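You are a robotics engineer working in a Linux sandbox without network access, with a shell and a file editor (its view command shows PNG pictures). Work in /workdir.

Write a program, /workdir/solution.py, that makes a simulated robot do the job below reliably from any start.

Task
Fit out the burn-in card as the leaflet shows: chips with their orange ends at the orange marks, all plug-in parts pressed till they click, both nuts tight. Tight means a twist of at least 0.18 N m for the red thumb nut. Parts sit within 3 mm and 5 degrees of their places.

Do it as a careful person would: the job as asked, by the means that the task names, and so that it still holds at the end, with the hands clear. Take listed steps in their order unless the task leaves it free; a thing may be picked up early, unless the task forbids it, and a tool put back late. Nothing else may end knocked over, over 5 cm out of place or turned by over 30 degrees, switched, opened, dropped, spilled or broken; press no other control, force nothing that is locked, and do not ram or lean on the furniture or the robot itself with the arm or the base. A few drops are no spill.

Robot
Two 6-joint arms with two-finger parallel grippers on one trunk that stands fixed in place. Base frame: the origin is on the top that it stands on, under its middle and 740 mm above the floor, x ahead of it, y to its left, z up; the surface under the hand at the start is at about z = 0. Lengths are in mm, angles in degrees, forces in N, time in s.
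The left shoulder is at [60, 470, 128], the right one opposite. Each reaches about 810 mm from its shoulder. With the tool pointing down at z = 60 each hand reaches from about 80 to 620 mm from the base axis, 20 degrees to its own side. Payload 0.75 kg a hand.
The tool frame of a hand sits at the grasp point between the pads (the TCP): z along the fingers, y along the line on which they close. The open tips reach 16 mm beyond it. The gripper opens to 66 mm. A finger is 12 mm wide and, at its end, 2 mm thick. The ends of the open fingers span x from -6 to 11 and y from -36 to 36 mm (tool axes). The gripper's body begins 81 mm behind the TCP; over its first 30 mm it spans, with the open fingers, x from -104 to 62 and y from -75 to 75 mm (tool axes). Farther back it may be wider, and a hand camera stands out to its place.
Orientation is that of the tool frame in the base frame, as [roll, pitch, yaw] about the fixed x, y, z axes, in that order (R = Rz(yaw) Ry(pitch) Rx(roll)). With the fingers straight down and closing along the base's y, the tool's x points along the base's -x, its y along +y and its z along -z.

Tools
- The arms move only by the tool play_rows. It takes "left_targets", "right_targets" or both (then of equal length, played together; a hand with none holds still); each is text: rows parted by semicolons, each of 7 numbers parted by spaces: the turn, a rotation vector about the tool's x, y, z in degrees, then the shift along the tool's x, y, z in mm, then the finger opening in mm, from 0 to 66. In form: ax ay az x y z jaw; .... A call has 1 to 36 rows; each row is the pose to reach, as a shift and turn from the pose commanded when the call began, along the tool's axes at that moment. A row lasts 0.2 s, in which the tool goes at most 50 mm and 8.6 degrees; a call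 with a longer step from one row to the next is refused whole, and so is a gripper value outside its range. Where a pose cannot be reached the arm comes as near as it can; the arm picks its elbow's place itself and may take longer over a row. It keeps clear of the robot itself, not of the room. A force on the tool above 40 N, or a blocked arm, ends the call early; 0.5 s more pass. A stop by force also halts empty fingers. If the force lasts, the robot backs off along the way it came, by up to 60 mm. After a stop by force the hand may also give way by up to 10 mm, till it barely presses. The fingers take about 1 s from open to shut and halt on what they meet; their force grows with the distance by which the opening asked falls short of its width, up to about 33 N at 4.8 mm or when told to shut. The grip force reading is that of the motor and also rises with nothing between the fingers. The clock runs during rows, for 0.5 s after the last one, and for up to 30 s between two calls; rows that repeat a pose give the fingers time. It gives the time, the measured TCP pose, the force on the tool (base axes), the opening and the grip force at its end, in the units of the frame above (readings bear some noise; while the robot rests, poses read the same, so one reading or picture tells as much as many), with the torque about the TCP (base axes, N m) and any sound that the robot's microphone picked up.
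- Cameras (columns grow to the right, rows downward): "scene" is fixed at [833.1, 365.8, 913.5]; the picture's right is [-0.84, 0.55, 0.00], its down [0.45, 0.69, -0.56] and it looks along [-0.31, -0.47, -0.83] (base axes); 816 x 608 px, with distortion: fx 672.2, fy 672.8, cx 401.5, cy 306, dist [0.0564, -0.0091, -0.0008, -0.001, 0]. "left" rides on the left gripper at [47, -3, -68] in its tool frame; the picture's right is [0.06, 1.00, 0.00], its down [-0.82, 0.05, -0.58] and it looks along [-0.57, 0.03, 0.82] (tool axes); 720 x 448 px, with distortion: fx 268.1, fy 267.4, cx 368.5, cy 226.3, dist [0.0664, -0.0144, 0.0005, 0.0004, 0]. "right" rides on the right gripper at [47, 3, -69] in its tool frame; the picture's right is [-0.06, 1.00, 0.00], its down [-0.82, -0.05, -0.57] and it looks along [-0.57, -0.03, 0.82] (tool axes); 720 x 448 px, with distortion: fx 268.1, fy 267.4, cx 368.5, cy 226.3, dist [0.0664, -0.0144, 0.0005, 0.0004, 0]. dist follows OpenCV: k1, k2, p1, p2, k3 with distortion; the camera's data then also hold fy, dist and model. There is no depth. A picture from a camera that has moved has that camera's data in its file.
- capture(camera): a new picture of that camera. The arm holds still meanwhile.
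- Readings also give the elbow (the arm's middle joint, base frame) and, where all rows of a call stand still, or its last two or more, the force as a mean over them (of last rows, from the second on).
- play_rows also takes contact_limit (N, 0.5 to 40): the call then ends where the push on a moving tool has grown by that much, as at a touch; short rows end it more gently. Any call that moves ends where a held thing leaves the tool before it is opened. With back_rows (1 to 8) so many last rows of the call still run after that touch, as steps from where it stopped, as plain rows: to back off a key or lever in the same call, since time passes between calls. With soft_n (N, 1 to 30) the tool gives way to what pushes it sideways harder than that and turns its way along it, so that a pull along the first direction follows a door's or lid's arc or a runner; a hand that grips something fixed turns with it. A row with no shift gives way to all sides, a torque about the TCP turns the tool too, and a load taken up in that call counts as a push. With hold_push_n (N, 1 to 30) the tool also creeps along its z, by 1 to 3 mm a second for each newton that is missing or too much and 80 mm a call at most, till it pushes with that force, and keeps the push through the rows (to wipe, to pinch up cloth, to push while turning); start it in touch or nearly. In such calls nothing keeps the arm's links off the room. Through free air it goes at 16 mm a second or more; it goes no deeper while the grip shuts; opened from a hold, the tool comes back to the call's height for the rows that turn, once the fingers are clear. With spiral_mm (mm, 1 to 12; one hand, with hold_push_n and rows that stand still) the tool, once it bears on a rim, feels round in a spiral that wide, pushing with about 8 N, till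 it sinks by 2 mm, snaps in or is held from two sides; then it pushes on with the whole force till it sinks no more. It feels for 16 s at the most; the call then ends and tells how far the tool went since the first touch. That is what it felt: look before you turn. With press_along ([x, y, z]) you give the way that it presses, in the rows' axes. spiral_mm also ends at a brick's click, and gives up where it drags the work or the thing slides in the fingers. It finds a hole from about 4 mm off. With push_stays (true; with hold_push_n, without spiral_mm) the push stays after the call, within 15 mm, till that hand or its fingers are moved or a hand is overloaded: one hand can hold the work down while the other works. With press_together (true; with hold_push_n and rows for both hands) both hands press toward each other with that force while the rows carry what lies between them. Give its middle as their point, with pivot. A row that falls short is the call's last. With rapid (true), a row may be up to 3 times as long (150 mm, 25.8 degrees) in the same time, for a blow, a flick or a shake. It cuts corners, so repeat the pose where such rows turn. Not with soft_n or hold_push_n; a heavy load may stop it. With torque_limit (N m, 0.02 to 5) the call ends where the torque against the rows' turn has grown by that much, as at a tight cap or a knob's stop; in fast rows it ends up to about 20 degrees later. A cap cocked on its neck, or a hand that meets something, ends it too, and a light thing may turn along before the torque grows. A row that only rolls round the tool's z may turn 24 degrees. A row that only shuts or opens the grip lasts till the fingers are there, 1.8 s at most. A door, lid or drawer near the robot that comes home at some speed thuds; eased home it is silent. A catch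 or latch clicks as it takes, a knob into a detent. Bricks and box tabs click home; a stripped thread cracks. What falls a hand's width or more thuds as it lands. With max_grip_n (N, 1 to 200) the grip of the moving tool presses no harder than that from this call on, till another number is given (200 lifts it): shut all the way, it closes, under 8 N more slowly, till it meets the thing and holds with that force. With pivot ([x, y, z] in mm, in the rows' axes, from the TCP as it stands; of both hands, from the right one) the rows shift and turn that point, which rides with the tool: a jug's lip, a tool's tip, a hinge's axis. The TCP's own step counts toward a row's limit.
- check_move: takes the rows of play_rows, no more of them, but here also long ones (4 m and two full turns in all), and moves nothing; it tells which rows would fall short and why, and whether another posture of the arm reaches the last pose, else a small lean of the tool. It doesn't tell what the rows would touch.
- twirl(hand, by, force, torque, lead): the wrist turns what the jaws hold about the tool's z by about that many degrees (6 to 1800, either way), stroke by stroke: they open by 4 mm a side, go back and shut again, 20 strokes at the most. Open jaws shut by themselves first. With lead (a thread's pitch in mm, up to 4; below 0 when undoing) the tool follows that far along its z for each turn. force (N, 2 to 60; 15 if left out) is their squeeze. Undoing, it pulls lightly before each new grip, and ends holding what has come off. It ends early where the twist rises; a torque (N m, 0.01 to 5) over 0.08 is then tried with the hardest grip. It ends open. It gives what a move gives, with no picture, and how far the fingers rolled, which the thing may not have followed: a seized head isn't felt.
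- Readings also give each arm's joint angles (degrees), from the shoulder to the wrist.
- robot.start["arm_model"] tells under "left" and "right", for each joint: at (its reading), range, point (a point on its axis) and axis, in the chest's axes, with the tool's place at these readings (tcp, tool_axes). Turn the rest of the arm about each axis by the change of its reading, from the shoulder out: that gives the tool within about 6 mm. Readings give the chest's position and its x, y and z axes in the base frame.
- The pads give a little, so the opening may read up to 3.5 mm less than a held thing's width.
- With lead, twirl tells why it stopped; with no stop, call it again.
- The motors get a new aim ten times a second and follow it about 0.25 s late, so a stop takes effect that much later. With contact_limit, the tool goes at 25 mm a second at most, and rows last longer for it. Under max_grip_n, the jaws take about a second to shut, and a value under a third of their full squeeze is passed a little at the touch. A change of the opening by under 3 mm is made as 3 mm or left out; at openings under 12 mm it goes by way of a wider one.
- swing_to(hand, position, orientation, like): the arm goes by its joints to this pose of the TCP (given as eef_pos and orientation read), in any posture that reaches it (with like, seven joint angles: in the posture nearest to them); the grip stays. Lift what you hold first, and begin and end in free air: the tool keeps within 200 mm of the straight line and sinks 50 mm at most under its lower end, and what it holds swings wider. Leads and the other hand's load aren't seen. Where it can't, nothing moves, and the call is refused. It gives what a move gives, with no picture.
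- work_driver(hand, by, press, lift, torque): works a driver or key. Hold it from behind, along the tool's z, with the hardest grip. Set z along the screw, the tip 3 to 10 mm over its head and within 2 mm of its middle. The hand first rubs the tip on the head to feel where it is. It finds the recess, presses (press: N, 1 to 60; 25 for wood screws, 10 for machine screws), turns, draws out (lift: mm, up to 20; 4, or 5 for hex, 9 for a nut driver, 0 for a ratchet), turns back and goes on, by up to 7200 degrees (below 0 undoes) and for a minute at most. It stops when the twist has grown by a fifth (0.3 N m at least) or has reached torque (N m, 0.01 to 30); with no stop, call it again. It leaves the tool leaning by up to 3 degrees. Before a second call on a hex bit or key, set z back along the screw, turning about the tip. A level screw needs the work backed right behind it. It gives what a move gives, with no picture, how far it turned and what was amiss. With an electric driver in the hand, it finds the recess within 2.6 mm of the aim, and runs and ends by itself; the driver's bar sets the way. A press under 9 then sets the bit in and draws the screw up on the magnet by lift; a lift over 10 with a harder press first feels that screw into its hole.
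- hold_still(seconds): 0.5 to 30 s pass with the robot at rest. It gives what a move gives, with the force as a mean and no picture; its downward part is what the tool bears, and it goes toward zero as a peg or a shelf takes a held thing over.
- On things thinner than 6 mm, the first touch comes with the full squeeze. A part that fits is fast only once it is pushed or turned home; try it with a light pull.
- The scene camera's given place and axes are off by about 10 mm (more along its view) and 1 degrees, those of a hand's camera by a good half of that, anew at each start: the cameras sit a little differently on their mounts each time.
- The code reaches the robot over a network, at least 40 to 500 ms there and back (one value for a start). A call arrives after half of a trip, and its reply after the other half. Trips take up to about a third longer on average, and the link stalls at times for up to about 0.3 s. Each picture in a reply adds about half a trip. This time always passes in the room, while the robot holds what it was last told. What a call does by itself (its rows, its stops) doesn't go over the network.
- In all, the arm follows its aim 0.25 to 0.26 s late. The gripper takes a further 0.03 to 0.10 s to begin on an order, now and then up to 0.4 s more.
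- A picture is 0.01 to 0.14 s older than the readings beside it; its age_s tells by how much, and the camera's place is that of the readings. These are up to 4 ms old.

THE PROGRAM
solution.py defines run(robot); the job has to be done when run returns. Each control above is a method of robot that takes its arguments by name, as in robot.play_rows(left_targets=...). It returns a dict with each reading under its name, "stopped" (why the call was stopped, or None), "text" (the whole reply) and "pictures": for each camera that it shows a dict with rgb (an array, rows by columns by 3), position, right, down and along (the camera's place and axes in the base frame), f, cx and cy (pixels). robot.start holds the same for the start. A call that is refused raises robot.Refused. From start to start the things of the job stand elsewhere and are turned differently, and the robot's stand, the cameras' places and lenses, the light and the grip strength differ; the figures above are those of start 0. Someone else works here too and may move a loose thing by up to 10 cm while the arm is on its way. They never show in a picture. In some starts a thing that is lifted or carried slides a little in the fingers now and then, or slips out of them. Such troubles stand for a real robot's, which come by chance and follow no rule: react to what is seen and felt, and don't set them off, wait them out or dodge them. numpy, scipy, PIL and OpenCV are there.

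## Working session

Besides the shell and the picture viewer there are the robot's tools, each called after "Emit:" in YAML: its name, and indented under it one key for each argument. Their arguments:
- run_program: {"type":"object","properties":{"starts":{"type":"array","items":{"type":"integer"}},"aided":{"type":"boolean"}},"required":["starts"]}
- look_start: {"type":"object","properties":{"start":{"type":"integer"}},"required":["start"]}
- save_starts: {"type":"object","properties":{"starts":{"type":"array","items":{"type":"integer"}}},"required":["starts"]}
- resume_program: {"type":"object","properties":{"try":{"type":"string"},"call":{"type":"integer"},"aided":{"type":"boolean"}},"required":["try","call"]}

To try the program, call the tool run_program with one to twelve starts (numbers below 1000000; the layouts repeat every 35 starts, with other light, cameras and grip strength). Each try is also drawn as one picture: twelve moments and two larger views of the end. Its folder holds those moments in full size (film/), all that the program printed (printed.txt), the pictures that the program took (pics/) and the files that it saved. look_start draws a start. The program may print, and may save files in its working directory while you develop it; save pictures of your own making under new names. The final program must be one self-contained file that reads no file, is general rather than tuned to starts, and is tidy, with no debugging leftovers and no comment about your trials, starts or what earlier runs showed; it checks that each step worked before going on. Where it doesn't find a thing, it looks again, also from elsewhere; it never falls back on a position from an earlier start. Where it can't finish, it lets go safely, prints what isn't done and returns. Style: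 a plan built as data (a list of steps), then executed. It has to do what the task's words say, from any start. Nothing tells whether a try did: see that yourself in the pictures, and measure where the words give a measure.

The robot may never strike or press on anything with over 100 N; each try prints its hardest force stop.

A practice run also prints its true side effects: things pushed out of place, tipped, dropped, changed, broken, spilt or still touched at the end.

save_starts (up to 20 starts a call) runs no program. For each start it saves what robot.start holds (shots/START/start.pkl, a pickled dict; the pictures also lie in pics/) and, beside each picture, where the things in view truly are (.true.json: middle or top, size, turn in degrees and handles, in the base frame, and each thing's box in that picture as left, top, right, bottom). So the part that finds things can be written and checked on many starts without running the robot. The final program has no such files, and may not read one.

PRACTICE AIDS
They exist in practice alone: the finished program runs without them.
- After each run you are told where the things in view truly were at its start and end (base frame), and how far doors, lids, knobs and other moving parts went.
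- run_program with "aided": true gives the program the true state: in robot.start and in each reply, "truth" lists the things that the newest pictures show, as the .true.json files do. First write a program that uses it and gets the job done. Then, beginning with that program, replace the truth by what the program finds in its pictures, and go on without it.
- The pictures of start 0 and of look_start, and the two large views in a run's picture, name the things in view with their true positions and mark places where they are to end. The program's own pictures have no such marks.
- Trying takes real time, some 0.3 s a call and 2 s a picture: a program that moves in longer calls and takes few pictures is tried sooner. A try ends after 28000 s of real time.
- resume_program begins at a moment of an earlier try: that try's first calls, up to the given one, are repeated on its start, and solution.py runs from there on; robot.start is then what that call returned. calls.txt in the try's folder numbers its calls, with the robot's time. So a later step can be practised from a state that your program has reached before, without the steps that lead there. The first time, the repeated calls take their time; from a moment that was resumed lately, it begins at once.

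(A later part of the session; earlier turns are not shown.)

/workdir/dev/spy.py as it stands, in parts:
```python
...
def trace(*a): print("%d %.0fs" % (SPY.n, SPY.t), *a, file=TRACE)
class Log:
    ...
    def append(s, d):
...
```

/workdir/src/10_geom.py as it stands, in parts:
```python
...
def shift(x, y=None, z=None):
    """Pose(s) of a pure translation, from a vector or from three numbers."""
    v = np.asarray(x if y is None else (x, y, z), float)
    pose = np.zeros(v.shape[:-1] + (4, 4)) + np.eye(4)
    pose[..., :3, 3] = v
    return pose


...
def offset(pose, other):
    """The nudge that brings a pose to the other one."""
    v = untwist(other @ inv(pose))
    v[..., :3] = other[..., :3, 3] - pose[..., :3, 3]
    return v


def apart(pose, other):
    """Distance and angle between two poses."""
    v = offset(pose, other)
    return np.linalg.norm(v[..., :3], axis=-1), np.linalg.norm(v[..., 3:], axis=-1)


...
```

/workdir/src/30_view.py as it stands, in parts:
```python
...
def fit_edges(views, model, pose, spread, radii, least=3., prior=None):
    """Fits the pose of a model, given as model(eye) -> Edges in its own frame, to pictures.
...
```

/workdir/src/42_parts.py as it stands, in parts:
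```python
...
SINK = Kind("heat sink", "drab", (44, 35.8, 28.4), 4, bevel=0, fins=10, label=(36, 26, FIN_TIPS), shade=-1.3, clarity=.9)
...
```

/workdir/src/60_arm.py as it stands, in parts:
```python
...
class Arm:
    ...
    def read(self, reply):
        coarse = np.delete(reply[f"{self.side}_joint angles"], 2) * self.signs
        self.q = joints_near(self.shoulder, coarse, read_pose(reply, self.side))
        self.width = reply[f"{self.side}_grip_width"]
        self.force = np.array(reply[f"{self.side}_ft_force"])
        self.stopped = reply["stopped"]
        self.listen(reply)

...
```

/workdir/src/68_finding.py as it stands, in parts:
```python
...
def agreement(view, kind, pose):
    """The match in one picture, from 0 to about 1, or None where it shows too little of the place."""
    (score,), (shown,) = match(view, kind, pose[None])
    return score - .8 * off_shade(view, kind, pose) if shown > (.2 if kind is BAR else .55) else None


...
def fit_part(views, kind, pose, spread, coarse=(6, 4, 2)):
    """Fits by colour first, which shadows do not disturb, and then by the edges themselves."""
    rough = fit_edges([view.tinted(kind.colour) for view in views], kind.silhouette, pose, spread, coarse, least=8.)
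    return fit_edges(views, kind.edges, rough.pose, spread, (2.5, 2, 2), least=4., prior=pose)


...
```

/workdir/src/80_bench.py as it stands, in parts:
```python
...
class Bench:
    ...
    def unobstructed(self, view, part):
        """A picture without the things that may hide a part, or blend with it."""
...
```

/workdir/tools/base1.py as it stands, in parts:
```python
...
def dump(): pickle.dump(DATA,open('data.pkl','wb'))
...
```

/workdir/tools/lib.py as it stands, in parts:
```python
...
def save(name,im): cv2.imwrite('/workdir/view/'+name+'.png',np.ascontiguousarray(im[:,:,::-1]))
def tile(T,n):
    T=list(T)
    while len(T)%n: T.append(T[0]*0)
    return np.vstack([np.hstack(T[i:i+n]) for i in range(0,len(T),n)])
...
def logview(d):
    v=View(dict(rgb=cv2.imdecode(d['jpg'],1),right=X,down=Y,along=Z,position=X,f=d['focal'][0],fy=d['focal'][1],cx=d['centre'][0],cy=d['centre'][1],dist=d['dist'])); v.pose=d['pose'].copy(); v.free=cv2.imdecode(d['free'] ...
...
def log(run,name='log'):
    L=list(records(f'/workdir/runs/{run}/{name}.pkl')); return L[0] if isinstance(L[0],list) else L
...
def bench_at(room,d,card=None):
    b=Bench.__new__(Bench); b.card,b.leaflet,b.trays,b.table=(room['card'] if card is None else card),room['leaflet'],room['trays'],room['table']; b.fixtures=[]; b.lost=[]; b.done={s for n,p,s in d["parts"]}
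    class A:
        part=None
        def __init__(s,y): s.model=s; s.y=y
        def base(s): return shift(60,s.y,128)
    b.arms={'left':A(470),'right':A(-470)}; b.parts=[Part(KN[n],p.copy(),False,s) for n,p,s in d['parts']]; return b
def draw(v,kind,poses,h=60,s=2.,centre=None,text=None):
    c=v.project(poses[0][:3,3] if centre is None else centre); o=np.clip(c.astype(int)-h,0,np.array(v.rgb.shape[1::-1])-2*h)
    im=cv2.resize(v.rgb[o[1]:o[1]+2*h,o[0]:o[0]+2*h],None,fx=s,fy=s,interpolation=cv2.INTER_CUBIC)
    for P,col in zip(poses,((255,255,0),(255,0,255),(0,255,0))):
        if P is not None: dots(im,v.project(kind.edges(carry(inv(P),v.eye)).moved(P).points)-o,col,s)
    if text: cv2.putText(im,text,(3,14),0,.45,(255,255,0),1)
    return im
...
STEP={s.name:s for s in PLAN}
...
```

```bash
cd /workdir/tools; cat ../src/82_looking.py; cat > a_.py <<'EOF'
from lib import *
L=log('031_start107'); room=[d for d in L if d.get('tag')=='room'][0]
T=[]
for d in L:
    if d.get('tag')=='view' and d['n'] in (316,331,337,520,522,552):
        v=logview(d); seat=room['card']@STEP['the top of U2'].seat
        T.append(draw(v,SINK,[seat],h=130,s=1.8,text=str(d['n'])))
save('a',tile(T,3))
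EOF
python a_.py
```

```text
# ---------------------------------------------------------------- looking for parts

PLAUSIBLE, CONVINCING = .5, .62  # merits
LABEL_CONTRAST = .04
SHARP = .7  # pixels a millimetre that it takes to tell a plain face from a labelled one


def look_at(bench, target, distance, rate):
    """Takes a picture of a point, along the line of sight that `rate` likes best among the free ones."""
    space, options = bench.space(), []
    for arm, farther in itertools.product(bench.arms.values(), (0, 50, 120)):
        q, sights = arm.viewpoints(target, distance + farther, (0, 15, 30, 45, 55), space, 16)
        if len(q):
            hidden = space.above(target - sights[:, None] * np.arange(35, distance, 8)[:, None], 0) < 0
            scores = rate(sights) - hidden - arm.aversion(q) - np.abs(q - arm.q).max(1) / 700 - farther / 200 - .2 * (arm is not bench.active)
            options.append((scores.max(), arm, q[scores.argmax()]))
    if not options:
        raise Mishap("no hand can bring its camera there")
    _, arm, q = max(options, key=lambda option: option[0])
    bench.use(arm.side).travel(q, space, OPEN)
    return arm.capture()


def look_anew(bench, target, distance, views, faces=np.zeros((0, 3))):
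    """Adds a picture of a point from another side, which shows as many faces with these normals as it can."""
    def rate(sights):
        stale = sum(ramp(sights @ unit(target - old.eye), .6, 1) for old in views)
        return ramp(-sights @ faces.T, .25, .65).sum(1) - (1 if views else 4) * np.abs(sights[:, 2] + .83) - stale

    views.append(look_at(bench, target, distance, rate))


def refit(bench, part, views):
    """Fits a part to pictures: from where it is thought to be, and from scratch unless that is beyond doubt. Gives the merit."""
    kind, space = part.kind, bench.space(part)
    views = [bench.unobstructed(view, part) for view in views]
    pose = fit_part(views, kind, part.pose, [4, 4, 2, 3, 3, 6], (8, 5, 3, 2)).pose
    pose = fit_part(views, kind, slide_bar(views, pose, 60) if kind is BAR else pose, [3, 3, 2, 3, 3, 4]).pose
    score = merit(views, kind, pose) - doubt(kind, pose, space)
    if kind is not BAR and not (part.oriented and score > CONVINCING):
        rival, elsewhere = locate(views, kind, part.pose[:3, 3], space, bench.seats(kind))
        if rival > score + .02:
            score, pose, part.oriented = rival, elsewhere, False
    if pose is not None and (np.linalg.norm(bench.seats(kind)[:, :3, 3] - pose[:3, 3], axis=1) < 30).any():
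        score += .1  # sockets hide some of the part, and blend with the rest
    LOG.append(dict(tag="refit", kind=kind.name, was=part.pose, pose=pose, score=float(score), count=len(views), tilt=0. if pose is None else float(np.degrees(np.arccos(min(1, upward(pose)[2]))))))
    part.pose = pose if score > PLAUSIBLE else part.pose
    return score


def confirm(bench, part, views):
    """Measures a part from close by, adding to the pictures till they leave no doubt. Tells whether it is there."""
    if part.kind is BAR:
        for _ in range(2):
            ends = carry(part.pose, [-100 * X, 100 * X])
            views[:] = [look_at(bench, end, 170, lambda sights: -4 * sights[:, 2]) for end in ends]
            score = refit(bench, part, views)
            if np.linalg.norm(ends.mean(0) - part.pose[:3, 3]) < 25:
                break
        return score > PLAUSIBLE
    for count, enough in enumerate((CONVINCING, CONVINCING, PLAUSIBLE)):
        look_anew(bench, part.pose[:3, 3], 135, views)
        if count or part.oriented:
            score = refit(bench, part, views)
            if score > enough and (count or part.oriented and upward(part.pose)[2] > LEVEL):
                return True
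            if count and score < PLAUSIBLE / 2:
                break
    return False


def orient(bench, part, views):
    """Looks at a part from more sides till it is clear which face is its top. Tells whether it has become clear."""
    kind, tops = part.kind, part.kind.tops()
    while not part.oriented and (kind.label or kind.marks):
        bare = [bench.unobstructed(view, part) for view in views]
        poses = [fit_edges([view], kind.edges, part.pose, (1.5, 1.5, 1, .5, .5, 1), (3, 2), least=4.).pose for view in bare]
        sharpness, contrast = np.array([max(label_contrast(view, kind, pose @ top) for view, pose in zip(bare, poses))
                                        for top in tops]).T
        LOG.append(dict(tag="label", kind=kind.name, sharpness=sharpness.copy(), contrast=contrast.copy()))
        unseen, normals = sharpness < SHARP, (part.pose @ tops)[:, :3, 2]
        sideways = unseen & (normals[:, 2] > -.7)
        part.oriented = (contrast * ~unseen).max() > LABEL_CONTRAST
        if part.oriented or not sideways.any() or len(views) > 3 + unseen.sum():
            top = tops[np.argmax(contrast * ~unseen if part.oriented else unseen)]
            part.pose = fit_part(bare, kind, part.pose @ top, [2, 2, 2, 2, 2, 2]).pose
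            return part.oriented or unseen.sum() == 1 or (unseen.any() and not sideways.any())
        look_anew(bench, part.pose[:3, 3], 135, views, normals[sideways])
    part.oriented = part.oriented or kind is BAR or part.pose[2, 2] > LEVEL
    return True


def inspect(bench, part):
    """Makes sure of where a part lies and, as far as it can, of how. Tells whether its top is known."""
    views = []
    if not confirm(bench, part, views):
        bench.forget(part)
        raise Mishap(f"the {part.kind.name} is not where it was")
    check_neighbours(bench, views[-1], part)
    known = orient(bench, part, views)
    part.pose = bench.at_rest(part.kind, part.pose)
    return known


def candidates(bench, views, kinds):
    """Parts of some kinds, all of one colour, that the pictures may show; each with its merit."""
    space, tried = bench.space(), []
    for seat in bench.seats(BAR)[:BAR in kinds]:  # there it would blend with the heat sinks
        if (score := merit(showing(views, seat[:3, 3], 3), BAR, seat)) > .8 * PLAUSIBLE:
            yield score, Part(BAR, seat)
    for view in views:
        for point in seeds(bench.unexplained(view), kinds[0].colour, bench.floor):
            ray = unit(point - view.eye)
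            if not bench.on_table(point) or any(np.linalg.norm(np.cross(old - point, ray)) < reach for old, reach in tried):
                continue
            tried.append((point, 7))
            for kind in kinds:
                clear = [bench.unobstructed(one, Part(kind, shift(point))) for one in views]
                score, pose = locate_bar(clear, point) if kind is BAR else locate(clear, kind, point, space, bench.seats(kind))
                LOG.append(dict(tag="cand", kind=kind.name, point=point, score=score, pose=pose))
                if score > .8 * PLAUSIBLE:
                    tried += [(spot, 20 if score > CONVINCING else 8) for spot in Part(kind, pose).core()]
                    yield score - .1 * (len(showing(views, point, 2)) == 1), Part(kind, pose)


def recognise(bench, views):
    """Adds the missing parts that the pictures show, the most convincing and largest first. Doubtful ones get a closer look."""
    groups = [[kind for kind in bench.missing() if kind is BAR]]
    groups += [[kind for kind in bench.missing() if kind.colour == colour and kind is not BAR]
               for colour in dict.fromkeys(kind.colour for kind in KINDS)]
    found = [candidate for kinds in groups if kinds for candidate in candidates(bench, views, kinds)]
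    refuted = []
    for score, part in sorted(found, key=lambda item: -item[0] - .06 * np.log(item[1].kind.size.prod())):
        rivals = bench.parts + [other for other in refuted if other.kind is part.kind]
        if part.kind in bench.missing() and len(refuted) < 8 and not any(part.overlaps(other) for other in rivals):
            bench.parts.append(part)
            if (score < CONVINCING or part.kind is BAR) and not confirm(bench, part, []):
                refuted.append(bench.parts.pop())
            LOG.append(dict(tag="note", what="found", kind=part.kind.name, at=part.pose[:3, 3], score=100 * float(score), kept=part in bench.parts))


def survey(bench):
    """Looks over each tray quarter by quarter, and measures it. Gives the pictures."""
    views = []
    for k, (tray, _) in enumerate(bench.trays):
        for x, y in ((-70, -70), (80, -70), (80, 70), (-70, 70)):
            towards = unit(-tray[:3, :2] @ (x, y) / 250 - Z)
            views.append(look_at(bench, carry(tray, (x, y, 10)), 250, lambda sights: 3 * sights @ towards))
        hits, pose, size = fit_tray(views[-4:], tray, (30, 20, 12, 8, 4))
        if hits > 100:
            bench.trays[k] = pose, size
    return views


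def blobs(bench, view):
    """Points at which a picture shows the colour of a missing part, likeliest first."""
    view = bench.unexplained(view)
    found = [[point for point in seeds(view, colour, bench.floor) if bench.on_table(point)]
             for colour in dict.fromkeys(kind.colour for kind in bench.missing())]
    return [point for rank in itertools.zip_longest(*found) for point in rank if point is not None]


def hiding_places(bench):
    """Where to look for missing parts: where one was lost, where the scene camera sees its colour, and all around the card."""
    yield from bench.lost
    bench.use(None)
    yield from blobs(bench, bench.scene())[:8]
    yield from filter(bench.on_table, bench.card[:3, 3] + steps_around(140, (1, 3, 0)))


def search(bench):
    """Looks about till no part is missing."""
    looked, places = [], hiding_places(bench)
    while bench.missing() and (target := next(places, None)) is not None:
        target = target * (1, 1, 0) + (bench.floor(target) + 15) * Z
        if all(np.linalg.norm(target - old) > 50 for old in looked):
            looked.append(target)
            views = [look_at(bench, target, 230, lambda sights: -2 * sights[:, 2])]
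            while len(views) < 3 and blobs(bench, views[0]):
                look_anew(bench, target, 230, views)
            recognise(bench, views)
    bench.lost = []


def measure(bench, part, view, spread=(1.5, 1.5, 1, .5, .5, 2)):
    """The pose of a known part by one picture, or None where it is not there."""
    view = bench.unobstructed(view, part)
    fits = [fit_part([view], part.kind, part.pose, spread, (8, 5, 3, 2)),
            fit_edges([view], part.kind.edges, part.pose, spread, (4, 3, 2, 2), least=4.)]
    fit = max(fits, key=lambda fit: fit.hits)
    colours = agreement(view, part.kind, fit.pose)
    LOG.append(dict(tag="measure", kind=part.kind.name, was=part.pose, pose=fit.pose, hits=[(f.hits, f.seen) for f in fits], agree=colours or 0))
    if fit.seen < 10:
        return part.pose
    coloured = colours is None or colours > .42 * part.kind.clarity
    return fit.pose if fit.share > (.45 if coloured else .68) else None


def check_neighbours(bench, view, part):
    """Makes sure that the other loose parts which a picture should show well are still there."""
    for other in [other for other in bench.parts if other is not part and not other.site and other.kind is not BAR]:
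        clear, middle = bench.unobstructed(view, other), other.pose[:3, 3]
        if match(clear, other.kind, other.pose[None])[1][0] > .8 and np.linalg.norm(middle - view.eye) < 230:
            if measure(bench, other, view, (3, 3, 2, 1, 1, 4)) is None:
                other.oriented = False
                if locate([clear], other.kind, middle, bench.space(other), bench.seats(other.kind))[0] < PLAUSIBLE:
                    bench.forget(other)
    if bench.lost:
        raise Mishap("a part is not where it was")
```

View /workdir/view/a.png

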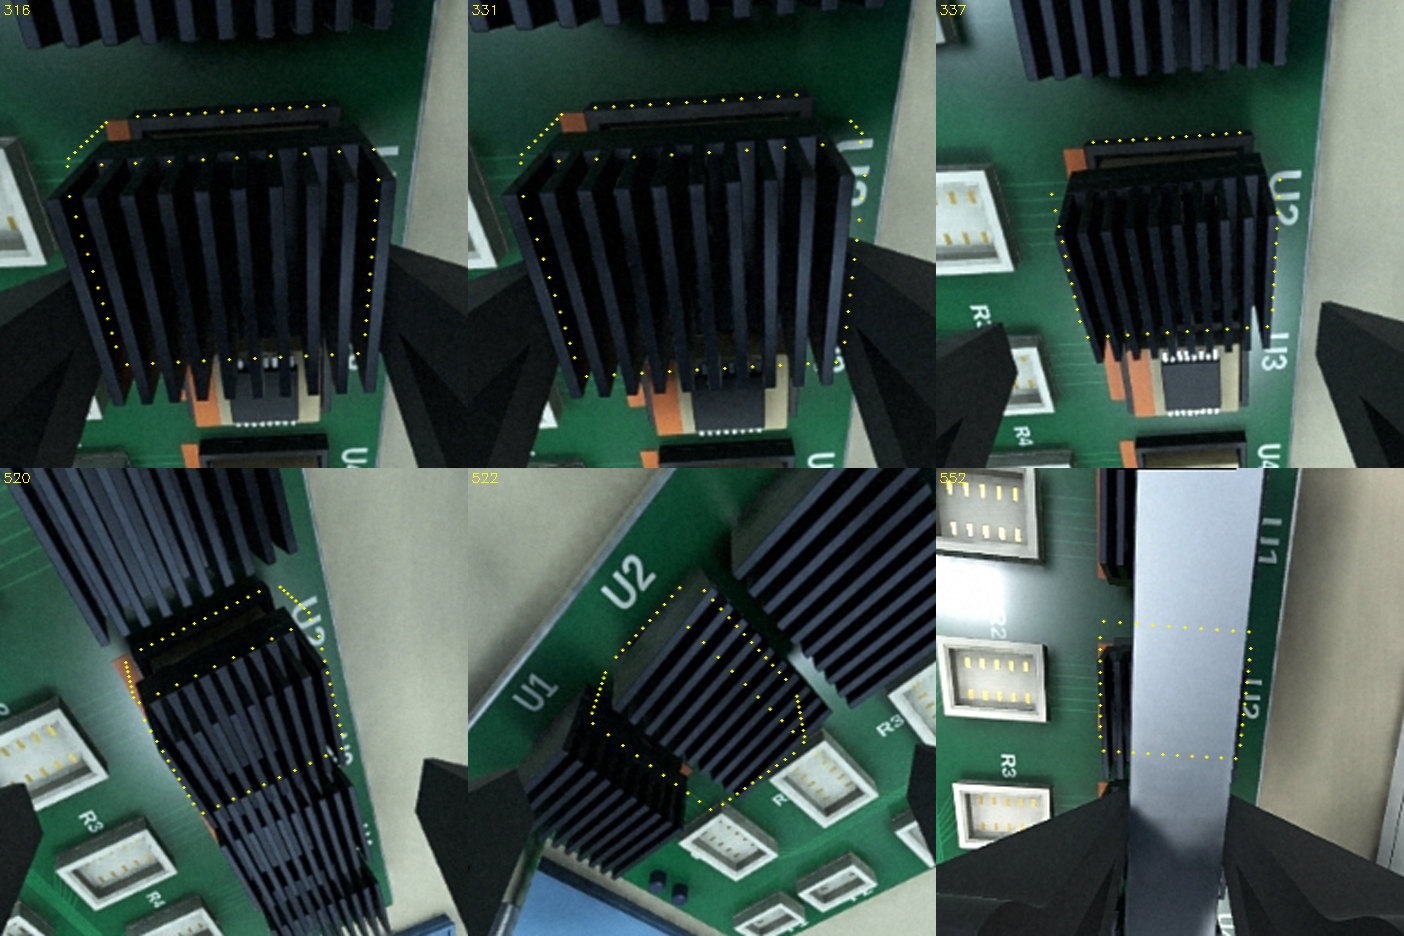

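```bash
cd /workdir/tools; cat > laid.py <<'EOF'
import glob,re,sys,numpy as np,collections
rows=collections.defaultdict(list)
for run in sorted(sum((glob.glob(f'/workdir/runs/{p}*') for p in sys.argv[1:]),[])):
    for blk in open(run+'/trace.txt').read().split(' == ')[1:]:
        k=blk.split(' at ')[0]
        for m in re.finditer(r'(\d+) \d+s\s+note what=laid left=(\S+) error=\[(.*?)\]',blk):
            rows[k].append((float(m[2]),np.array(m[3].split(),float),run[-12:],m[1]))
np.set_printoptions(precision=1,suppress=True,linewidth=200)
for k,v in rows.items():
    print(k,len(v))
    for nm,f in (('left',lambda r:r[0]),('xy',lambda r:np.linalg.norm(r[1][:2])),('z',lambda r:r[1][2])):
        s=sorted(v,key=f); print('  ',nm,np.percentile([f(r) for r in v],[5,50,90,95]))
        for r in s[-7:]: print('       ',r)
EOF
python laid.py 028 029 030 031; grep -c "stroke width" ../runs/03*/trace.txt | wc -l; grep -B1 "stroke width" ../runs/02[89]*/trace.txt ../runs/03*/trace.txt | grep STOP | cut -c1-120 | grep -v start107
```

```text
heat sink 144
   left [-0.9 -0.4  0.1  0.3]
        (0.3, array([ 0.7,  0.4, -0.4, -1.5,  0.5,  0.2]), '031_start111', '463')
        (0.3, array([-0.6, -0.4, -0.3, -0.8,  0.8,  0.1]), '031_start126', '333')
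        (0.5, array([ 0.9, -0.2, -0.5, -1.8,  1. , -0. ]), '031_start130', '317')
        (0.6, array([-0.6, -0.5, -0.4, -1.3,  1.5,  0.2]), '/028_start45', '367')
        (1.8, array([-0.3,  0.4,  1.5,  0.3,  0.6,  0.1]), '030_start110', '433')
        (2.1, array([ 1. , -1. ,  1.9, -0.1,  0.5, -0.4]), '/028_start44', '525')
        (2.2, array([ 1.9,  3.1,  2.2,  0. ,  0. , -0.1]), '031_start107', '333')
   xy [0.2 0.7 1.1 1.3]
        (-0.5, array([ 0.5,  1.2, -0.6,  0.1,  0. ,  0.1]), '/028_start75', '475')
        (-0.6, array([ 0.1,  1.3, -0.8,  0.5,  0.1, -0.2]), '/028_start47', '407')
        (-0.9, array([-0.7,  1.2, -1.1, -0. ,  0.3,  0.1]), '031_start120', '335')
        (2.1, array([ 1. , -1. ,  1.9, -0.1,  0.5, -0.4]), '/028_start44', '525')
        (0.2, array([ 0.1,  1.5,  0.1, -0.2,  0.3,  0. ]), '/028_start54', '470')
        (-0.5, array([ 0.1,  1.6, -0.7, -0.3,  0.4, -0.7]), '031_start121', '403')
        (2.2, array([ 1.9,  3.1,  2.2,  0. ,  0. , -0.1]), '031_start107', '333')
   z [-1.2 -0.7 -0.4 -0.3]
        (0.1, array([ 0.7,  0.9, -0.3,  0.1,  0.9,  0.1]), '031_start133', '431')
        (0.1, array([-0. ,  0.9, -0.2, -0.2,  0.6, -0.1]), '/030_start83', '496')
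        (0.3, array([-0.1,  0.8, -0.2, -0.7,  0.8, -0.1]), '/030_start96', '348')
        (0.2, array([ 0.1,  1.5,  0.1, -0.2,  0.3,  0. ]), '/028_start54', '470')
        (1.8, array([-0.3,  0.4,  1.5,  0.3,  0.6,  0.1]), '030_start110', '433')
        (2.1, array([ 1. , -1. ,  1.9, -0.1,  0.5, -0.4]), '/028_start44', '525')
        (2.2, array([ 1.9,  3.1,  2.2,  0. ,  0. , -0.1]), '031_start107', '333')
clamp bar 67
   left [ 2.5  5.9 11.3 12.5]
        (11.5, array([ 0.3,  0.2,  7.2,  1.8,  1.2, -0. ]), '/028_start54', '564')
        (11.6, array([ 0.4, -0.3,  9.8,  0.7,  1.1, -0.2]), '/028_start54', '590')
        (12.4, array([ 0.5,  0.2,  9.9,  1. ,  1. , -0.2]), '/028_start54', '533')
        (12.5, array([ 0.7,  1. ,  8.5, -1.7,  0.8,  0. ]), '031_start130', '469')
        (13.6, array([ 0.1, -1. , 12.5,  0.5,  0.3,  0.1]), '031_start126', '766')
        (26.1, array([ 0.2, -0.1, 25.9, -0.1,  0.4,  0.2]), '/030_start93', '502')
        (29.8, array([ 3.5, -3.7, 26. , -1.6,  0.9,  0.8]), '/028_start47', '555')
   xy [0.4 0.9 1.6 2.2]
        (1.6, array([ 0.6,  1.5, -0.9, -1. ,  1. ,  0.3]), '031_start125', '521')
        (5.9, array([ 0.3,  1.8, -0.2, -2.5,  1.9,  0.2]), '/028_start35', '513')
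        (5.1, array([ 0.2,  2.1, -0.6, -2.4,  2. ,  0.3]), '031_start120', '606')
        (8.3, array([ 0.1,  2.2, -0.6, -3.8,  1.9,  0.5]), '/030_start96', '532')
        (5.5, array([ 0.3,  2.2, -0.8, -2.6,  1.5,  0.4]), '/028_start75', '607')
        (8.2, array([ 0.8, -2.8,  1.4,  2.9,  1.2, -0.1]), '031_start107', '923')
        (29.8, array([ 3.5, -3.7, 26. , -1.6,  0.9,  0.8]), '/028_start47', '555')
   z [-1.6  1.4  8.9  9.9]
        (10.4, array([ 0.7, -0.6,  9.3,  0.4,  1.5,  0.2]), '031_start126', '525')
        (11.6, array([ 0.4, -0.3,  9.8,  0.7,  1.1, -0.2]), '/028_start54', '590')
        (10.1, array([ 0.5, -0.1,  9.8,  0.1,  0.9, -0. ]), '/028_start54', '618')
        (12.4, array([ 0.5,  0.2,  9.9,  1. ,  1. , -0.2]), '/028_start54', '533')
        (13.6, array([ 0.1, -1. , 12.5,  0.5,  0.3,  0.1]), '031_start126', '766')
        (26.1, array([ 0.2, -0.1, 25.9, -0.1,  0.4,  0.2]), '/030_start93', '502')
        (29.8, array([ 3.5, -3.7, 26. , -1.6,  0.9,  0.8]), '/028_start47', '555')
thumb nut 71
   left [-1.1 -0.1  0.6  0.9]
        (0.7, array([-0.2, -0.5,  0.6,  0.4, -0.1, -0. ]), '/028_start54', '717')
        (0.8, array([-0.4,  1. ,  0.3, -0.9,  1.7, -0.2]), '/028_start42', '627')
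        (0.8, array([ 1.1, -2.5, -0.3, -3.5, -2.5,  0.5]), '/030_start73', '625')
        (1.0, array([-0.2,  0.3,  0.7, -1. ,  1. ,  0.2]), '/028_start39', '690')
        (1.0, array([-0.3, -0.9,  0.5,  1.5,  1. ,  0.2]), '/030_start76', '1038')
        (1.2, array([ 0.3, -0.8,  0.8,  0.7,  1.1, -0.3]), '031_start125', '634')
        (1.3, array([-0.2,  0. ,  0.8, -1.2,  1.5, -0.4]), '031_start113', '591')
   xy [0.1 0.5 1.9 2.4]
        (-0.3, array([ 0.3, -1.9, -0.5,  0.8,  0.4,  0.4]), '/028_start75', '733')
        (-0.8, array([ 0.4, -2.1, -1.3, -1.6, -0.9, -0.4]), '/028_start42', '674')
        (-0.6, array([ 0.7, -2.2, -0.7,  0.3,  0.2, -0.3]), '030_start100', '804')
        (0.0, array([ 0.6, -2.5, -0.3,  1.1,  0.4,  0.3]), '031_start135', '784')
        (-0.8, array([ 1.1, -2.4, -0.9,  0.4,  0.1, -0.1]), '/028_start65', '677')
        (-0.3, array([ 0.6, -2.6, -0.4,  0.2,  0.4, -0.1]), '/028_start45', '839')
        (0.8, array([ 1.1, -2.5, -0.3, -3.5, -2.5,  0.5]), '/030_start73', '625')
   z [-1.5 -0.5  0.1  0.6]
        (0.6, array([-0.4, -0.3,  0.1, -0.2,  1.9, -0.4]), '031_start133', '695')
        (0.8, array([-0.4,  1. ,  0.3, -0.9,  1.7, -0.2]), '/028_start42', '627')
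        (1.0, array([-0.3, -0.9,  0.5,  1.5,  1. ,  0.2]), '/030_start76', '1038')
        (0.7, array([-0.2, -0.5,  0.6,  0.4, -0.1, -0. ]), '/028_start54', '717')
        (1.0, array([-0.2,  0.3,  0.7, -1. ,  1. ,  0.2]), '/028_start39', '690')
        (1.3, array([-0.2,  0. ,  0.8, -1.2,  1.5, -0.4]), '031_start113', '591')
        (1.2, array([ 0.3, -0.8,  0.8,  0.7,  1.1, -0.3]), '031_start125', '634')
24
../runs/028_start39/trace.txt-797 1382s STOP play_rows stopped in row 9 (right hand): the held thing left the tool; the 
../runs/028_start42/trace.txt-738 1228s STOP play_rows stopped in row 9 (left hand): the held thing left the tool; the c
../runs/028_start44/trace.txt-819 1327s STOP play_rows stopped in row 9 (left hand): the held thing left the tool; the c
../runs/028_start44/trace.txt-856 1384s STOP play_rows stopped in row 11 (left hand): the held thing left the tool; the 
../runs/028_start44/trace.txt-881 1428s STOP play_rows stopped in row 9 (left hand): the held thing left the tool; the c
../runs/028_start44/trace.txt-906 1466s STOP play_rows stopped in row 8 (left hand): the held thing left the tool; the c
../runs/028_start46/trace.txt-757 1246s STOP play_rows stopped in row 9 (left hand): the held thing left the tool; the c
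../runs/028_start54/trace.txt-784 1218s STOP play_rows stopped in row 9 (right hand): the held thing left the tool; the 
../runs/028_start54/trace.txt-868 1366s STOP play_rows stopped in row 9 (left hand): the held thing left the tool; the c
../runs/028_start54/trace.txt-892 1404s STOP play_rows stopped in row 9 (left hand): the held thing left the tool; the c
../runs/028_start65/trace.txt-778 1263s STOP play_rows stopped in row 10 (right hand): the held thing left the tool; the
../runs/030_start102/trace.txt-942 1580s STOP play_rows stopped in row 7 (right hand): the held thing left the tool; the
../runs/030_start102/trace.txt-1026 1738s STOP play_rows stopped in row 5 (left hand): the held thing left the tool; the
../runs/030_start110/trace.txt-702 1167s STOP play_rows stopped in row 10 (right hand): the held thing left the tool; th
../runs/030_start76/trace.txt-1136 2128s STOP play_rows stopped in row 16 (left hand): the held thing left the tool; the
../runs/030_start92/trace.txt-689 1196s STOP play_rows stopped in row 16 (right hand): the held thing left the tool; the
../runs/030_start92/trace.txt-743 1307s STOP play_rows stopped in row 9 (left hand): the held thing left the tool; the c
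../runs/030_start92/trace.txt-771 1352s STOP play_rows stopped in row 7 (left hand): the held thing left the tool; the c
../runs/030_start96/trace.txt-684 1257s STOP play_rows stopped in row 9 (right hand): the held thing left the tool; the 
../runs/031_start111/trace.txt-784 1234s STOP play_rows stopped in row 14 (right hand): the held thing left the tool; th
../runs/031_start125/trace.txt-654 1356s STOP play_rows stopped in row 9 (right hand): the held thing left the tool; the
../runs/031_start133/trace.txt-822 1457s STOP play_rows stopped in row 6 (left hand): the held thing left the tool; the 
```

```bash
cd /workdir/tools; cat ../src/68_finding.py | head -150; cat ../src/30_view.py | sed -n '/^def fit_edges/,$p'
```

```text
# ---------------------------------------------------------------- finding and measuring parts


def match(view, kind, poses):
    """For each pose: how well the colours in and around the part's outline agree, and what share of it shows."""
    eyes = carry(inv(poses), [view.eye])[:, 0]
    rims = kind.rims.only(slice(None, None, 2))
    rim = kind.facing(eyes)[:, ::2].prod(-1) < 0
    across = unit(np.cross(rims.along, rims.points - eyes[:, None]))
    across *= np.sign((across * rims.outward).sum(-1, keepdims=True))
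    width = 2.2 * np.maximum(1, np.linalg.norm(eyes, axis=1) / view.focal[0])[:, None, None]
    inner, outer = (view.project(carry(poses, rims.points + way * width * across)) for way in (-1, 1))
    shown = rim * view.sample(inner, view.free, nearest=True) * view.sample(outer, view.free, nearest=True)
    inside, outside = (view.sample(pixels, view.likeness(kind.colour)) / 100 for pixels in (inner, outer))
    step = ramp(np.linalg.norm(view.sample(inner) - view.sample(outer), axis=-1), 10, 45)
    score = ((.5 * inside + .5 * (inside - outside).clip(0) * step + .2 * step) * shown).sum(1) / (1.2 * shown.sum(1) + 1e-6)
    for x, y, z, length, width, colour in kind.marks:
        pixels = view.project(carry(poses, block(shift(x, y, z), (.5 * length, .6 * width, 0))[::2]))
        marked = view.sample(pixels, view.likeness(colour)).mean(1) / 100
        score += .3 * (marked - .7) * (unit(eyes)[:, 2] > .3) - .04 * (unit(eyes)[:, 2] <= .3)
    return score - .12 * (kind.squat and not kind.marks) * (np.abs(poses[:, 2, 2]) < .7), shown.sum(1) / rim.sum(1).clip(1)


def off_shade(view, kind, pose):
    """By how much the part's upper face is too bright or too dark for its kind, against the ground: from 0 to 1."""
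    if kind.shade is None:
        return 0.
    solid = kind.solid(pose)
    top = solid[np.argsort(-solid[:, 2])[:kind.sides]]
    ring = pose[:3, 3] + carry(turn(2, np.arange(0, 360, 20)), [(min(kind.size[0], 40), 0, 0)])[:, 0]
    inside, around = (view.sample(view.project(points)).max(1) for points in ((top + top.mean(0)) / 2, ring))
    ground = max(np.percentile(around, 65), .7 * np.percentile(view.rgb[::8, ::8].max(2), 85))
    return ramp(abs(np.log((np.median(inside) + 8) / (ground + 8)) - kind.shade), .2 if kind.shade > -.5 else .55, 1.2)


def agreement(view, kind, pose):
    """The match in one picture, from 0 to about 1, or None where it shows too little of the place."""
    (score,), (shown,) = match(view, kind, pose[None])
    return score - .8 * off_shade(view, kind, pose) if shown > (.2 if kind is BAR else .55) else None


def showing(views, point, most):
    """The pictures that show a point best."""
    views = [view for view in views if view.shows(point + 8 * CORNERS).mean() > .5]
    return sorted(views, key=lambda view: np.linalg.norm(view.eye - point) / view.focal[0])[:most]


def fit_part(views, kind, pose, spread, coarse=(6, 4, 2)):
    """Fits by colour first, which shadows do not disturb, and then by the edges themselves."""
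    rough = fit_edges([view.tinted(kind.colour) for view in views], kind.silhouette, pose, spread, coarse, least=8.)
    return fit_edges(views, kind.edges, rough.pose, spread, (2.5, 2, 2), least=4., prior=pose)


def seeds(view, colour, floor):
    """Points at the middles of those blobs of a colour that may be parts, widest first. `floor` tells the height at a point."""
    colour, radius = ("tan", 2.3) if colour == "chip" else (colour, 4.)
    pixels = np.stack(np.meshgrid(*(np.arange(n) for n in view.free.shape[::-1])), -1)
    mask = view.likeness(colour) > 50
    mask = cv2.morphologyEx(mask.astype(np.uint8), cv2.MORPH_OPEN, np.ones((3, 3)))
    depth = cv2.distanceTransform(cv2.morphologyEx(mask, cv2.MORPH_CLOSE, np.ones((7, 7))) & view.free, cv2.DIST_L2, 5)
    depth = cv2.GaussianBlur(depth, (0, 0), 2)
    peaks = pixels[(depth >= cv2.dilate(depth, np.ones((13, 13)))) & (depth > 1.2)]
    if not len(peaks):
        return np.zeros((0, 3))
    points = view.at_height(peaks, np.array([[floor(point) + 12] for point in view.at_height(peaks, 30)]))
    wide = depth[peaks[:, 1], peaks[:, 0]] * np.linalg.norm(points - view.eye, axis=1) / view.focal[0]
    return points[np.argsort(-wide)][(np.sort(wide)[::-1] > radius) & (np.sort(wide)[::-1] < 36)]


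def merit(views, kind, pose):
    """How well a pose explains the pictures by colours and edges, from 0 to about 1. Each picture may be a little off."""
    fits = [fit_edges([view], kind.edges, pose, (1.2, 1.2, 1.2, .3, .3, .3), (3, 2), least=4.) for view in views]
    colours = [score for view, fit in zip(views, fits) if (score := agreement(view, kind, fit.pose)) is not None]
    edges = sum(fit.hits for fit in fits) / (sum(fit.seen for fit in fits) + 6)
    return max(np.mean(colours or [0]), 0) ** .75 * edges / kind.clarity


def doubt(kind, pose, space):
    """How unlikely a part is to rest in a pose: tilted with nothing to lean on, in the air, or inside something."""
    if kind is BAR:  # it lies on supports
        return 0.
    tilt = np.degrees(np.arccos(min(upward(pose)[2], 1)))
    slim = pose[:3, 3] + (kind.solid(pose) - pose[:3, 3]) * (.5, .5, 1)
    return ((.05 if space.uneven(pose[:3, 3], .6 * kind.size.max()) else .25) * ramp(tilt, 4, 12)
            + .3 * ramp(space.above(carry(pose, kind.skin), 2), 1, 9) + .3 * ramp(-space.above(slim, 0), 7, 20))


def locate(views, kind, point, space, seats):
    """The best pose for a part that lies anyhow near a point, with its merit.

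    Guesses in all ways of lying are dropped onto what is there, and the best ones are bred on by random nudges.
    The part may also have fallen into one of its seats.
    """
    views, chance = showing(views, point, 3), np.random.default_rng(0)
    if not views:
        return 0., None

    def gaps(poses, slimmed):
        middles = poses[:, None, :3, 3]
        return space.above(middles + (carry(poses, kind.skin) - middles) * (slimmed, slimmed, 1), 0)

    def rate(poses):
        scores = np.mean([np.where(shown > .5, score, .3) for score, shown in (match(view, kind, poses) for view in views)], 0)
        return scores - .3 * ramp(gaps(poses, 1.1), 3, 12) - .3 * ramp(-gaps(poses, .5), 5, 18)

    flat = (turn(2, np.arange(0, 360, 15))[:, None] @ kind.rests()).reshape(-1, 4, 4)
    tumbled = twist(np.hstack([np.zeros((3000, 3)), Rotation.random(3000, 0).as_rotvec(degrees=True)]))
    ray, starts = (point - views[0].eye) / (point - views[0].eye)[2], []
    searches = [(np.repeat(flat, 16, 0), 2, (1, 1, .4, .1, .1, 2.5)), (tumbled, 4, (1, 1, 1, 2.5, 2.5, 2.5))]
    for ways, count, freedom in searches[:1 + space.uneven(point, kind.size.max())]:
        aside = chance.normal(size=(len(ways), 3)) * (.2, .2, 0) * kind.size[0]
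        heights = np.zeros(len(ways))
        for _ in range(3):
            poses = shift(point + aside + ray * heights[:, None]) @ ways
            heights = heights - gaps(poses, .5)
        scores = rate(poses)
        for kept, spread in ((16, 4), (8, 3), (5, 2), (4, 1.3), (3, .8)) if scores.max() > .33 else ():
            parents = poses[np.argsort(-scores)[:kept * count]]
            poses = nudge(parents, chance.normal(size=(20, len(parents), 6)) * freedom * spread)
            poses[0] = parents
            scores = rate(poses.reshape(-1, 4, 4)).reshape(20, -1)
            poses, scores = poses[scores.argmax(0), range(len(parents))], scores.max(0)
        best = []
        for pose in poses[np.argsort(-scores)][np.sort(scores)[::-1] > .35]:
            if len(best) < count and all(apart(pose @ kind.equals, other)[1].min() > 12 for other in best):
                best.append(pose)
        starts += best
    fitted = [fit_part(views, kind, pose, [4, 4, 3, 6, 6, 8], (4, 2)).pose for pose in starts]
    rated = [(merit(views, kind, pose) - doubt(kind, pose, space), pose) for pose in fitted]
    for seat in seats[np.linalg.norm(seats[:, :3, 3] - point, axis=1) < kind.size.max()]:
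        pose = fit_edges(views, kind.edges, seat, [1, 1, 2, 1, 1, 1], (4, 3, 2, 2), least=4.).pose
        rated.append((merit(views, kind, pose) + .03, pose))
    return max(rated, key=lambda item: item[0], default=(0., None))


def slide_bar(views, pose, reach):
    """The bar's pose, slid along its length to where its ends and holes show best."""
    slides, scores = np.arange(-reach, reach + .1, 1.)[:, None] * pose[:3, 0], 0
    for view in views:
        edges = BAR.edges(carry(inv(pose), view.eye))
        weights = 1 + 4 * (np.abs(edges.points[:, 0]) > 111) * np.hypot(*edges.along[:, 1:].T)
        sharpness = min(1, view.focal[0] / np.linalg.norm(view.eye - pose[:3, 3]))
        scores = scores + sharpness * edge_support(view, edges.moved(pose), shift(slides)) @ weights
    return shift(slides[np.argmax(scores)]) @ pose


def locate_bar(views, point):
    """The best pose for the clamp bar through a point, with its merit. One picture gives its line, the others its heights."""
def fit_edges(views, model, pose, spread, radii, least=3., prior=None):
    """Fits the pose of a model, given as model(eye) -> Edges in its own frame, to pictures.

    `spread` tells how far each of the six nudges from `prior` (the start, if left out) is likely to go.
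    """
    prior = pose if prior is None else prior
    stiffness = np.diag(1 / np.asarray(spread, float) ** 2) if np.ndim(spread) == 1 else np.linalg.inv(spread)
    information, hits, seen = np.zeros((6, 6)), 0, 0
    for radius in radii:
        rows, gaps, seen = [np.zeros((0, 6))], [np.zeros(0)], 0
        for view in views:
            edges = model(carry(inv(pose), view.eye)).moved(pose)
            edges = edges.only(view.shows(edges.points)) if len(edges.points) else edges
            if not len(edges.points):
                continue
            normal, found, strength, visible = seek_edges(view, edges, radius)
            good = visible & (strength > least)
            points = edges.points[good]
            slope = view.project(points[:, None] + .05 * np.eye(3)) - view.project(points)[:, None]
            slope = (slope * normal[good][:, None]).sum(2) / .05
            rows.append(np.hstack([slope, np.radians(np.cross(points - pose[:3, 3], slope))]))
            gaps.append(found[good])
            seen += visible.sum()
        rows, gaps = np.vstack(rows), np.concatenate(gaps)
        strayed, step, noise = offset(prior, pose), np.zeros(6), max(.5, radius / 4)
        for _ in range(5):
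            weights = 1 / (noise ** 2 + (gaps - rows @ step) ** 2)
            information = rows.T @ (rows * weights[:, None])
            step = np.linalg.solve(information + stiffness, rows.T @ (weights * gaps) - stiffness @ strayed)
        pose = nudge(pose, step)
        hits = int((np.abs(gaps - rows @ step) < .8).sum())
    return Fit(pose, information, hits, int(seen))
```

```bash
cd /workdir/tools; cat > sinkset.py <<'EOF'
from lib import *
out=[]
for run in sorted(glob.glob('/workdir/runs/03[01]*')):
    run=os.path.basename(run)
    try: L=log(run)
    except Exception as e: print(run,e); continue
    room=[d for d in L if d.get('tag')=='room'][0]
    for i,d in enumerate(L):
        if d.get('tag')=='view': v=d
        if d.get('tag')=='measure' and d['kind']=='heat sink' and i+1<len(L) and L[i+1].get('tag')=='off':
            out.append((run,room,v,d))
pickle.dump(out,open('/tmp/sinkset.pkl','wb')); print(len(out))
EOF
python sinkset.py; cat > a_.py <<'EOF'
from lib import *
S=pickle.load(open('/tmp/sinkset.pkl','rb'))
res=[]
for run,room,d,m in S:
    b=bench_at(room,d); v=logview(d); was=m['was']
    p=min((p for p in b.parts if p.kind is SINK),key=lambda p:apart(p.pose,was)[0]); p.pose=was
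    v=b.unobstructed(v,p); R=[]
    for s in [(0,0),(0,4),(0,-4),(0,8),(0,-8),(5,0),(-5,0)]:
        st=shift(*s,0)@was
        f=fit_edges([v],SINK.edges,st,(1.5,1.5,.7,.5,.5,2),(4,3,2,2),least=4.)
        R.append((offset(was,f.pose)[:3],f.hits,f.seen,agreement(v,SINK,f.pose) or 0))
    res.append((run,d['n'],d['who'],R,offset(was,m['pose'])[:3],m['hits']))
pickle.dump(res,open('/tmp/sinkres.pkl','wb'))
for r in res:
    R=r[3]; best=max(R,key=lambda x:x[1])
    if np.linalg.norm(best[0])>2.5 or '107' in r[0] and r[1] in (337,520,522): print(r[0],r[1],r[2],'now',r[4],r[5],'| first',R[0][1:3],round(R[0][3],2),'best',best[0],best[1:3],round(best[3],2))
EOF
python a_.py
```

```text
196
030_start100 328 lower_on now [ 0.51 -0.13 -0.16] [(33, 42), (33, 42)] | first (33, 42) 0.77 best [-4.9  -0.9   2.62] (35, 42) 0.38
030_start100 371 lower_on now [-0.09 -0.64 -0.37] [(29, 42), (32, 42)] | first (32, 42) 0.76 best [-5.29 -1.11  1.88] (35, 42) 0.38
030_start102 682 look_at now [-0.05 -0.64 -2.54] [(45, 58), (45, 58)] | first (47, 58) 0.72 best [-0.09 -0.67 -2.46] (47, 58) 0.72
030_start110 441 look_at now [ 0.   -0.54 -0.14] [(37, 51), (29, 49)] | first (29, 49) 0.83 best [ 1.74 -4.05  2.26] (35, 58) 0.55
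030_start76 702 lower_on now [ 0.18 -0.1  -0.58] [(38, 42), (39, 42)] | first (38, 42) 0.86 best [-4.41 -0.12 -0.67] (40, 42) 0.46
030_start76 790 lower_on now [ 0.54  0.27 -0.05] [(29, 42), (38, 42)] | first (38, 42) 0.91 best [-4.14  0.25 -0.11] (39, 42) 0.51
030_start76 835 lower_on now [ 0.84 -0.54 -4.35] [(53, 57), (25, 62)] | first (23, 62) 0.55 best [-0.45  7.41  0.13] (27, 68) 0.49
030_start76 837 look_at now [-3.76 -1.88 -0.57] [(35, 66), (34, 66)] | first (33, 66) 0.64 best [ 5.98  0.49 -0.27] (41, 66) 0.53
030_start76 842 look_at now [-0.42  1.3   0.32] [(27, 57), (22, 57)] | first (22, 56) 0.74 best [-4.55  1.16  0.  ] (32, 56) 0.29
030_start76 853 look_at now [ 0.06 -1.4  -1.29] [(39, 64), (31, 67)] | first (33, 67) 0.44 best [ 0.32  2.93 -2.28] (36, 67) 0.47
030_start83 411 lower_on now [ 0.38 -0.36 -0.23] [(32, 42), (32, 42)] | first (32, 42) 0.76 best [ 0.46  2.98 -0.16] (36, 49) 0.81
030_start87 351 lower_on now [-0.55 -0.45 -0.48] [(39, 42), (39, 42)] | first (38, 42) 0.85 best [-5.46 -0.75  0.4 ] (40, 42) 0.47
031_start107 285 lower_on now [ 0.23 -0.37 -0.26] [(32, 42), (32, 42)] | first (32, 42) 0.73 best [ 0.24  4.17 -0.48] (33, 44) 0.69
031_start107 337 lower_on now [ 0.04  0.88 -0.69] [(25, 42), (26, 42)] | first (25, 42) 0.6 best [0.24 3.89 0.38] (27, 42) 0.8
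031_start107 520 look_at now [0.47 5.34 0.34] [(35, 60), (31, 60)] | first (32, 60) 0.64 best [0.33 6.09 0.07] (37, 59) 0.76
031_start107 522 look_at now [-0.59  2.37 -0.19] [(28, 60), (18, 58)] | first (14, 57) 0.5 best [ 0.96  2.64 -1.05] (28, 60) 0.7
031_start111 528 look_at now [ 0.11  0.52 -0.73] [(39, 59), (40, 59)] | first (40, 59) 0.73 best [ 0.14  3.4  -0.55] (41, 57) 0.72
031_start113 455 look_at now [-0.11  0.36 -0.85] [(34, 59), (41, 58)] | first (42, 58) 0.8 best [-0.24  4.04 -1.21] (44, 55) 0.71
031_start120 339 lower_on now [-0.5  -0.34 -0.48] [(42, 54), (39, 53)] | first (38, 53) 0.87 best [-5.92 -1.16  2.38] (41, 54) 0.46
031_start125 428 look_at now [ 0.04 -0.03 -0.02] [(26, 59), (38, 58)] | first (38, 58) 0.64 best [ 4.25  0.3  -0.17] (41, 59) 0.28
031_start126 301 lower_on now [-0.51 -0.59 -0.25] [(46, 52), (32, 42)] | first (32, 42) 0.83 best [-5.89 -1.69  2.87] (33, 42) 0.48
031_start130 417 look_at now [-0.05 -0.96  0.47] [(42, 68), (41, 68)] | first (43, 68) 0.75 best [ 0.18  0.47 -2.54] (43, 68) 0.75
```

```bash
cd /workdir/tools; cat > a_.py <<'EOF'
from lib import *
S=pickle.load(open('/tmp/sinkset.pkl','rb'))
res=[]
for run,room,d,m in S:
    b=bench_at(room,d); v=logview(d); was=m['was']
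    p=min((p for p in b.parts if p.kind is SINK),key=lambda p:apart(p.pose,was)[0]); p.pose=was
    v=b.unobstructed(v,p); R=[]
    for s in [(0,0),(0,6),(0,-6),(6,0),(-6,0)]:
        st=shift(*s,0)@was
        f=fit_part([v],SINK,st,(1.5,1.5,.7,.5,.5,2),(4,3,2))
        R.append((offset(was,f.pose)[:3],f.hits,f.seen,agreement(v,SINK,f.pose) or 0))
    R.append((offset(was,m['pose'])[:3],max(h for h,s in m['hits']),0,agreement(v,SINK,m['pose']) or 0))
    t=[th['centre'] for th in d['truth'] or [] if th['name']=='heat sink' and np.linalg.norm(np.array(th['centre'])-was[:3,3])<25]
    res.append((run,d['n'],d['who'],R,t))
for r in res:
    R=r[3]; near=[x for x in R if np.linalg.norm(x[0])<2.5]; far=[x for x in R if np.linalg.norm(x[0])>=2.5]
    k=lambda x:x[1]*x[3]
    n=max(map(k,near),default=0); f=max(far,key=k,default=None)
    if f and (k(f)>n*.95 or '107' in r[0] and r[1] in (337,520,522)): print(r[0],r[1],r[2],'near %.1f far %.1f'%(n,k(f)),f[0],'now',R[-1][0],r[4])
EOF
python a_.py; grep -A14 "== check the heat" ../runs/03[01]*/trace.txt | grep -c "off error"; grep -h "off error" ../runs/03[01]*/trace.txt | wc -l
```

```text
030_start100 371 lower_on near 24.5 far 26.7 [-0.12  3.18 -0.3 ] now [-0.09 -0.64 -0.37] [[420.0, -145.0, 48.0]]
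030_start102 682 look_at near 0.0 far 32.7 [-0.05 -0.64 -2.54] now [-0.05 -0.64 -2.54] [[421.0, 5.0, 48.0]]
030_start76 835 lower_on near 14.6 far 44.7 [ 0.84 -0.54 -4.35] now [ 0.84 -0.54 -4.35] [[421.0, -45.0, 44.0]]
030_start76 837 look_at near 23.3 far 31.1 [-3.76 -1.88 -0.57] now [-3.76 -1.88 -0.57] [[421.0, -45.0, 44.0]]
030_start76 842 look_at near 16.3 far 18.4 [-0.3  -3.05  0.65] now [-0.42  1.3   0.32] [[421.0, -45.0, 44.0]]
030_start93 395 lower_on near 37.8 far 36.4 [-0.89 -2.09  1.19] now [-0.39 -0.4  -0.74] [[420.0, -46.0, 48.0]]
031_start107 337 lower_on near 15.8 far 23.1 [0.12 4.92 2.07] now [ 0.04  0.88 -0.69] []
031_start107 520 look_at near 17.6 far 29.7 [0.29 5.98 0.21] now [0.47 5.34 0.34] []
031_start107 522 look_at near 15.1 far 14.5 [-0.47  6.7  -0.72] now [-0.59  2.37 -0.19] []
98
359
```

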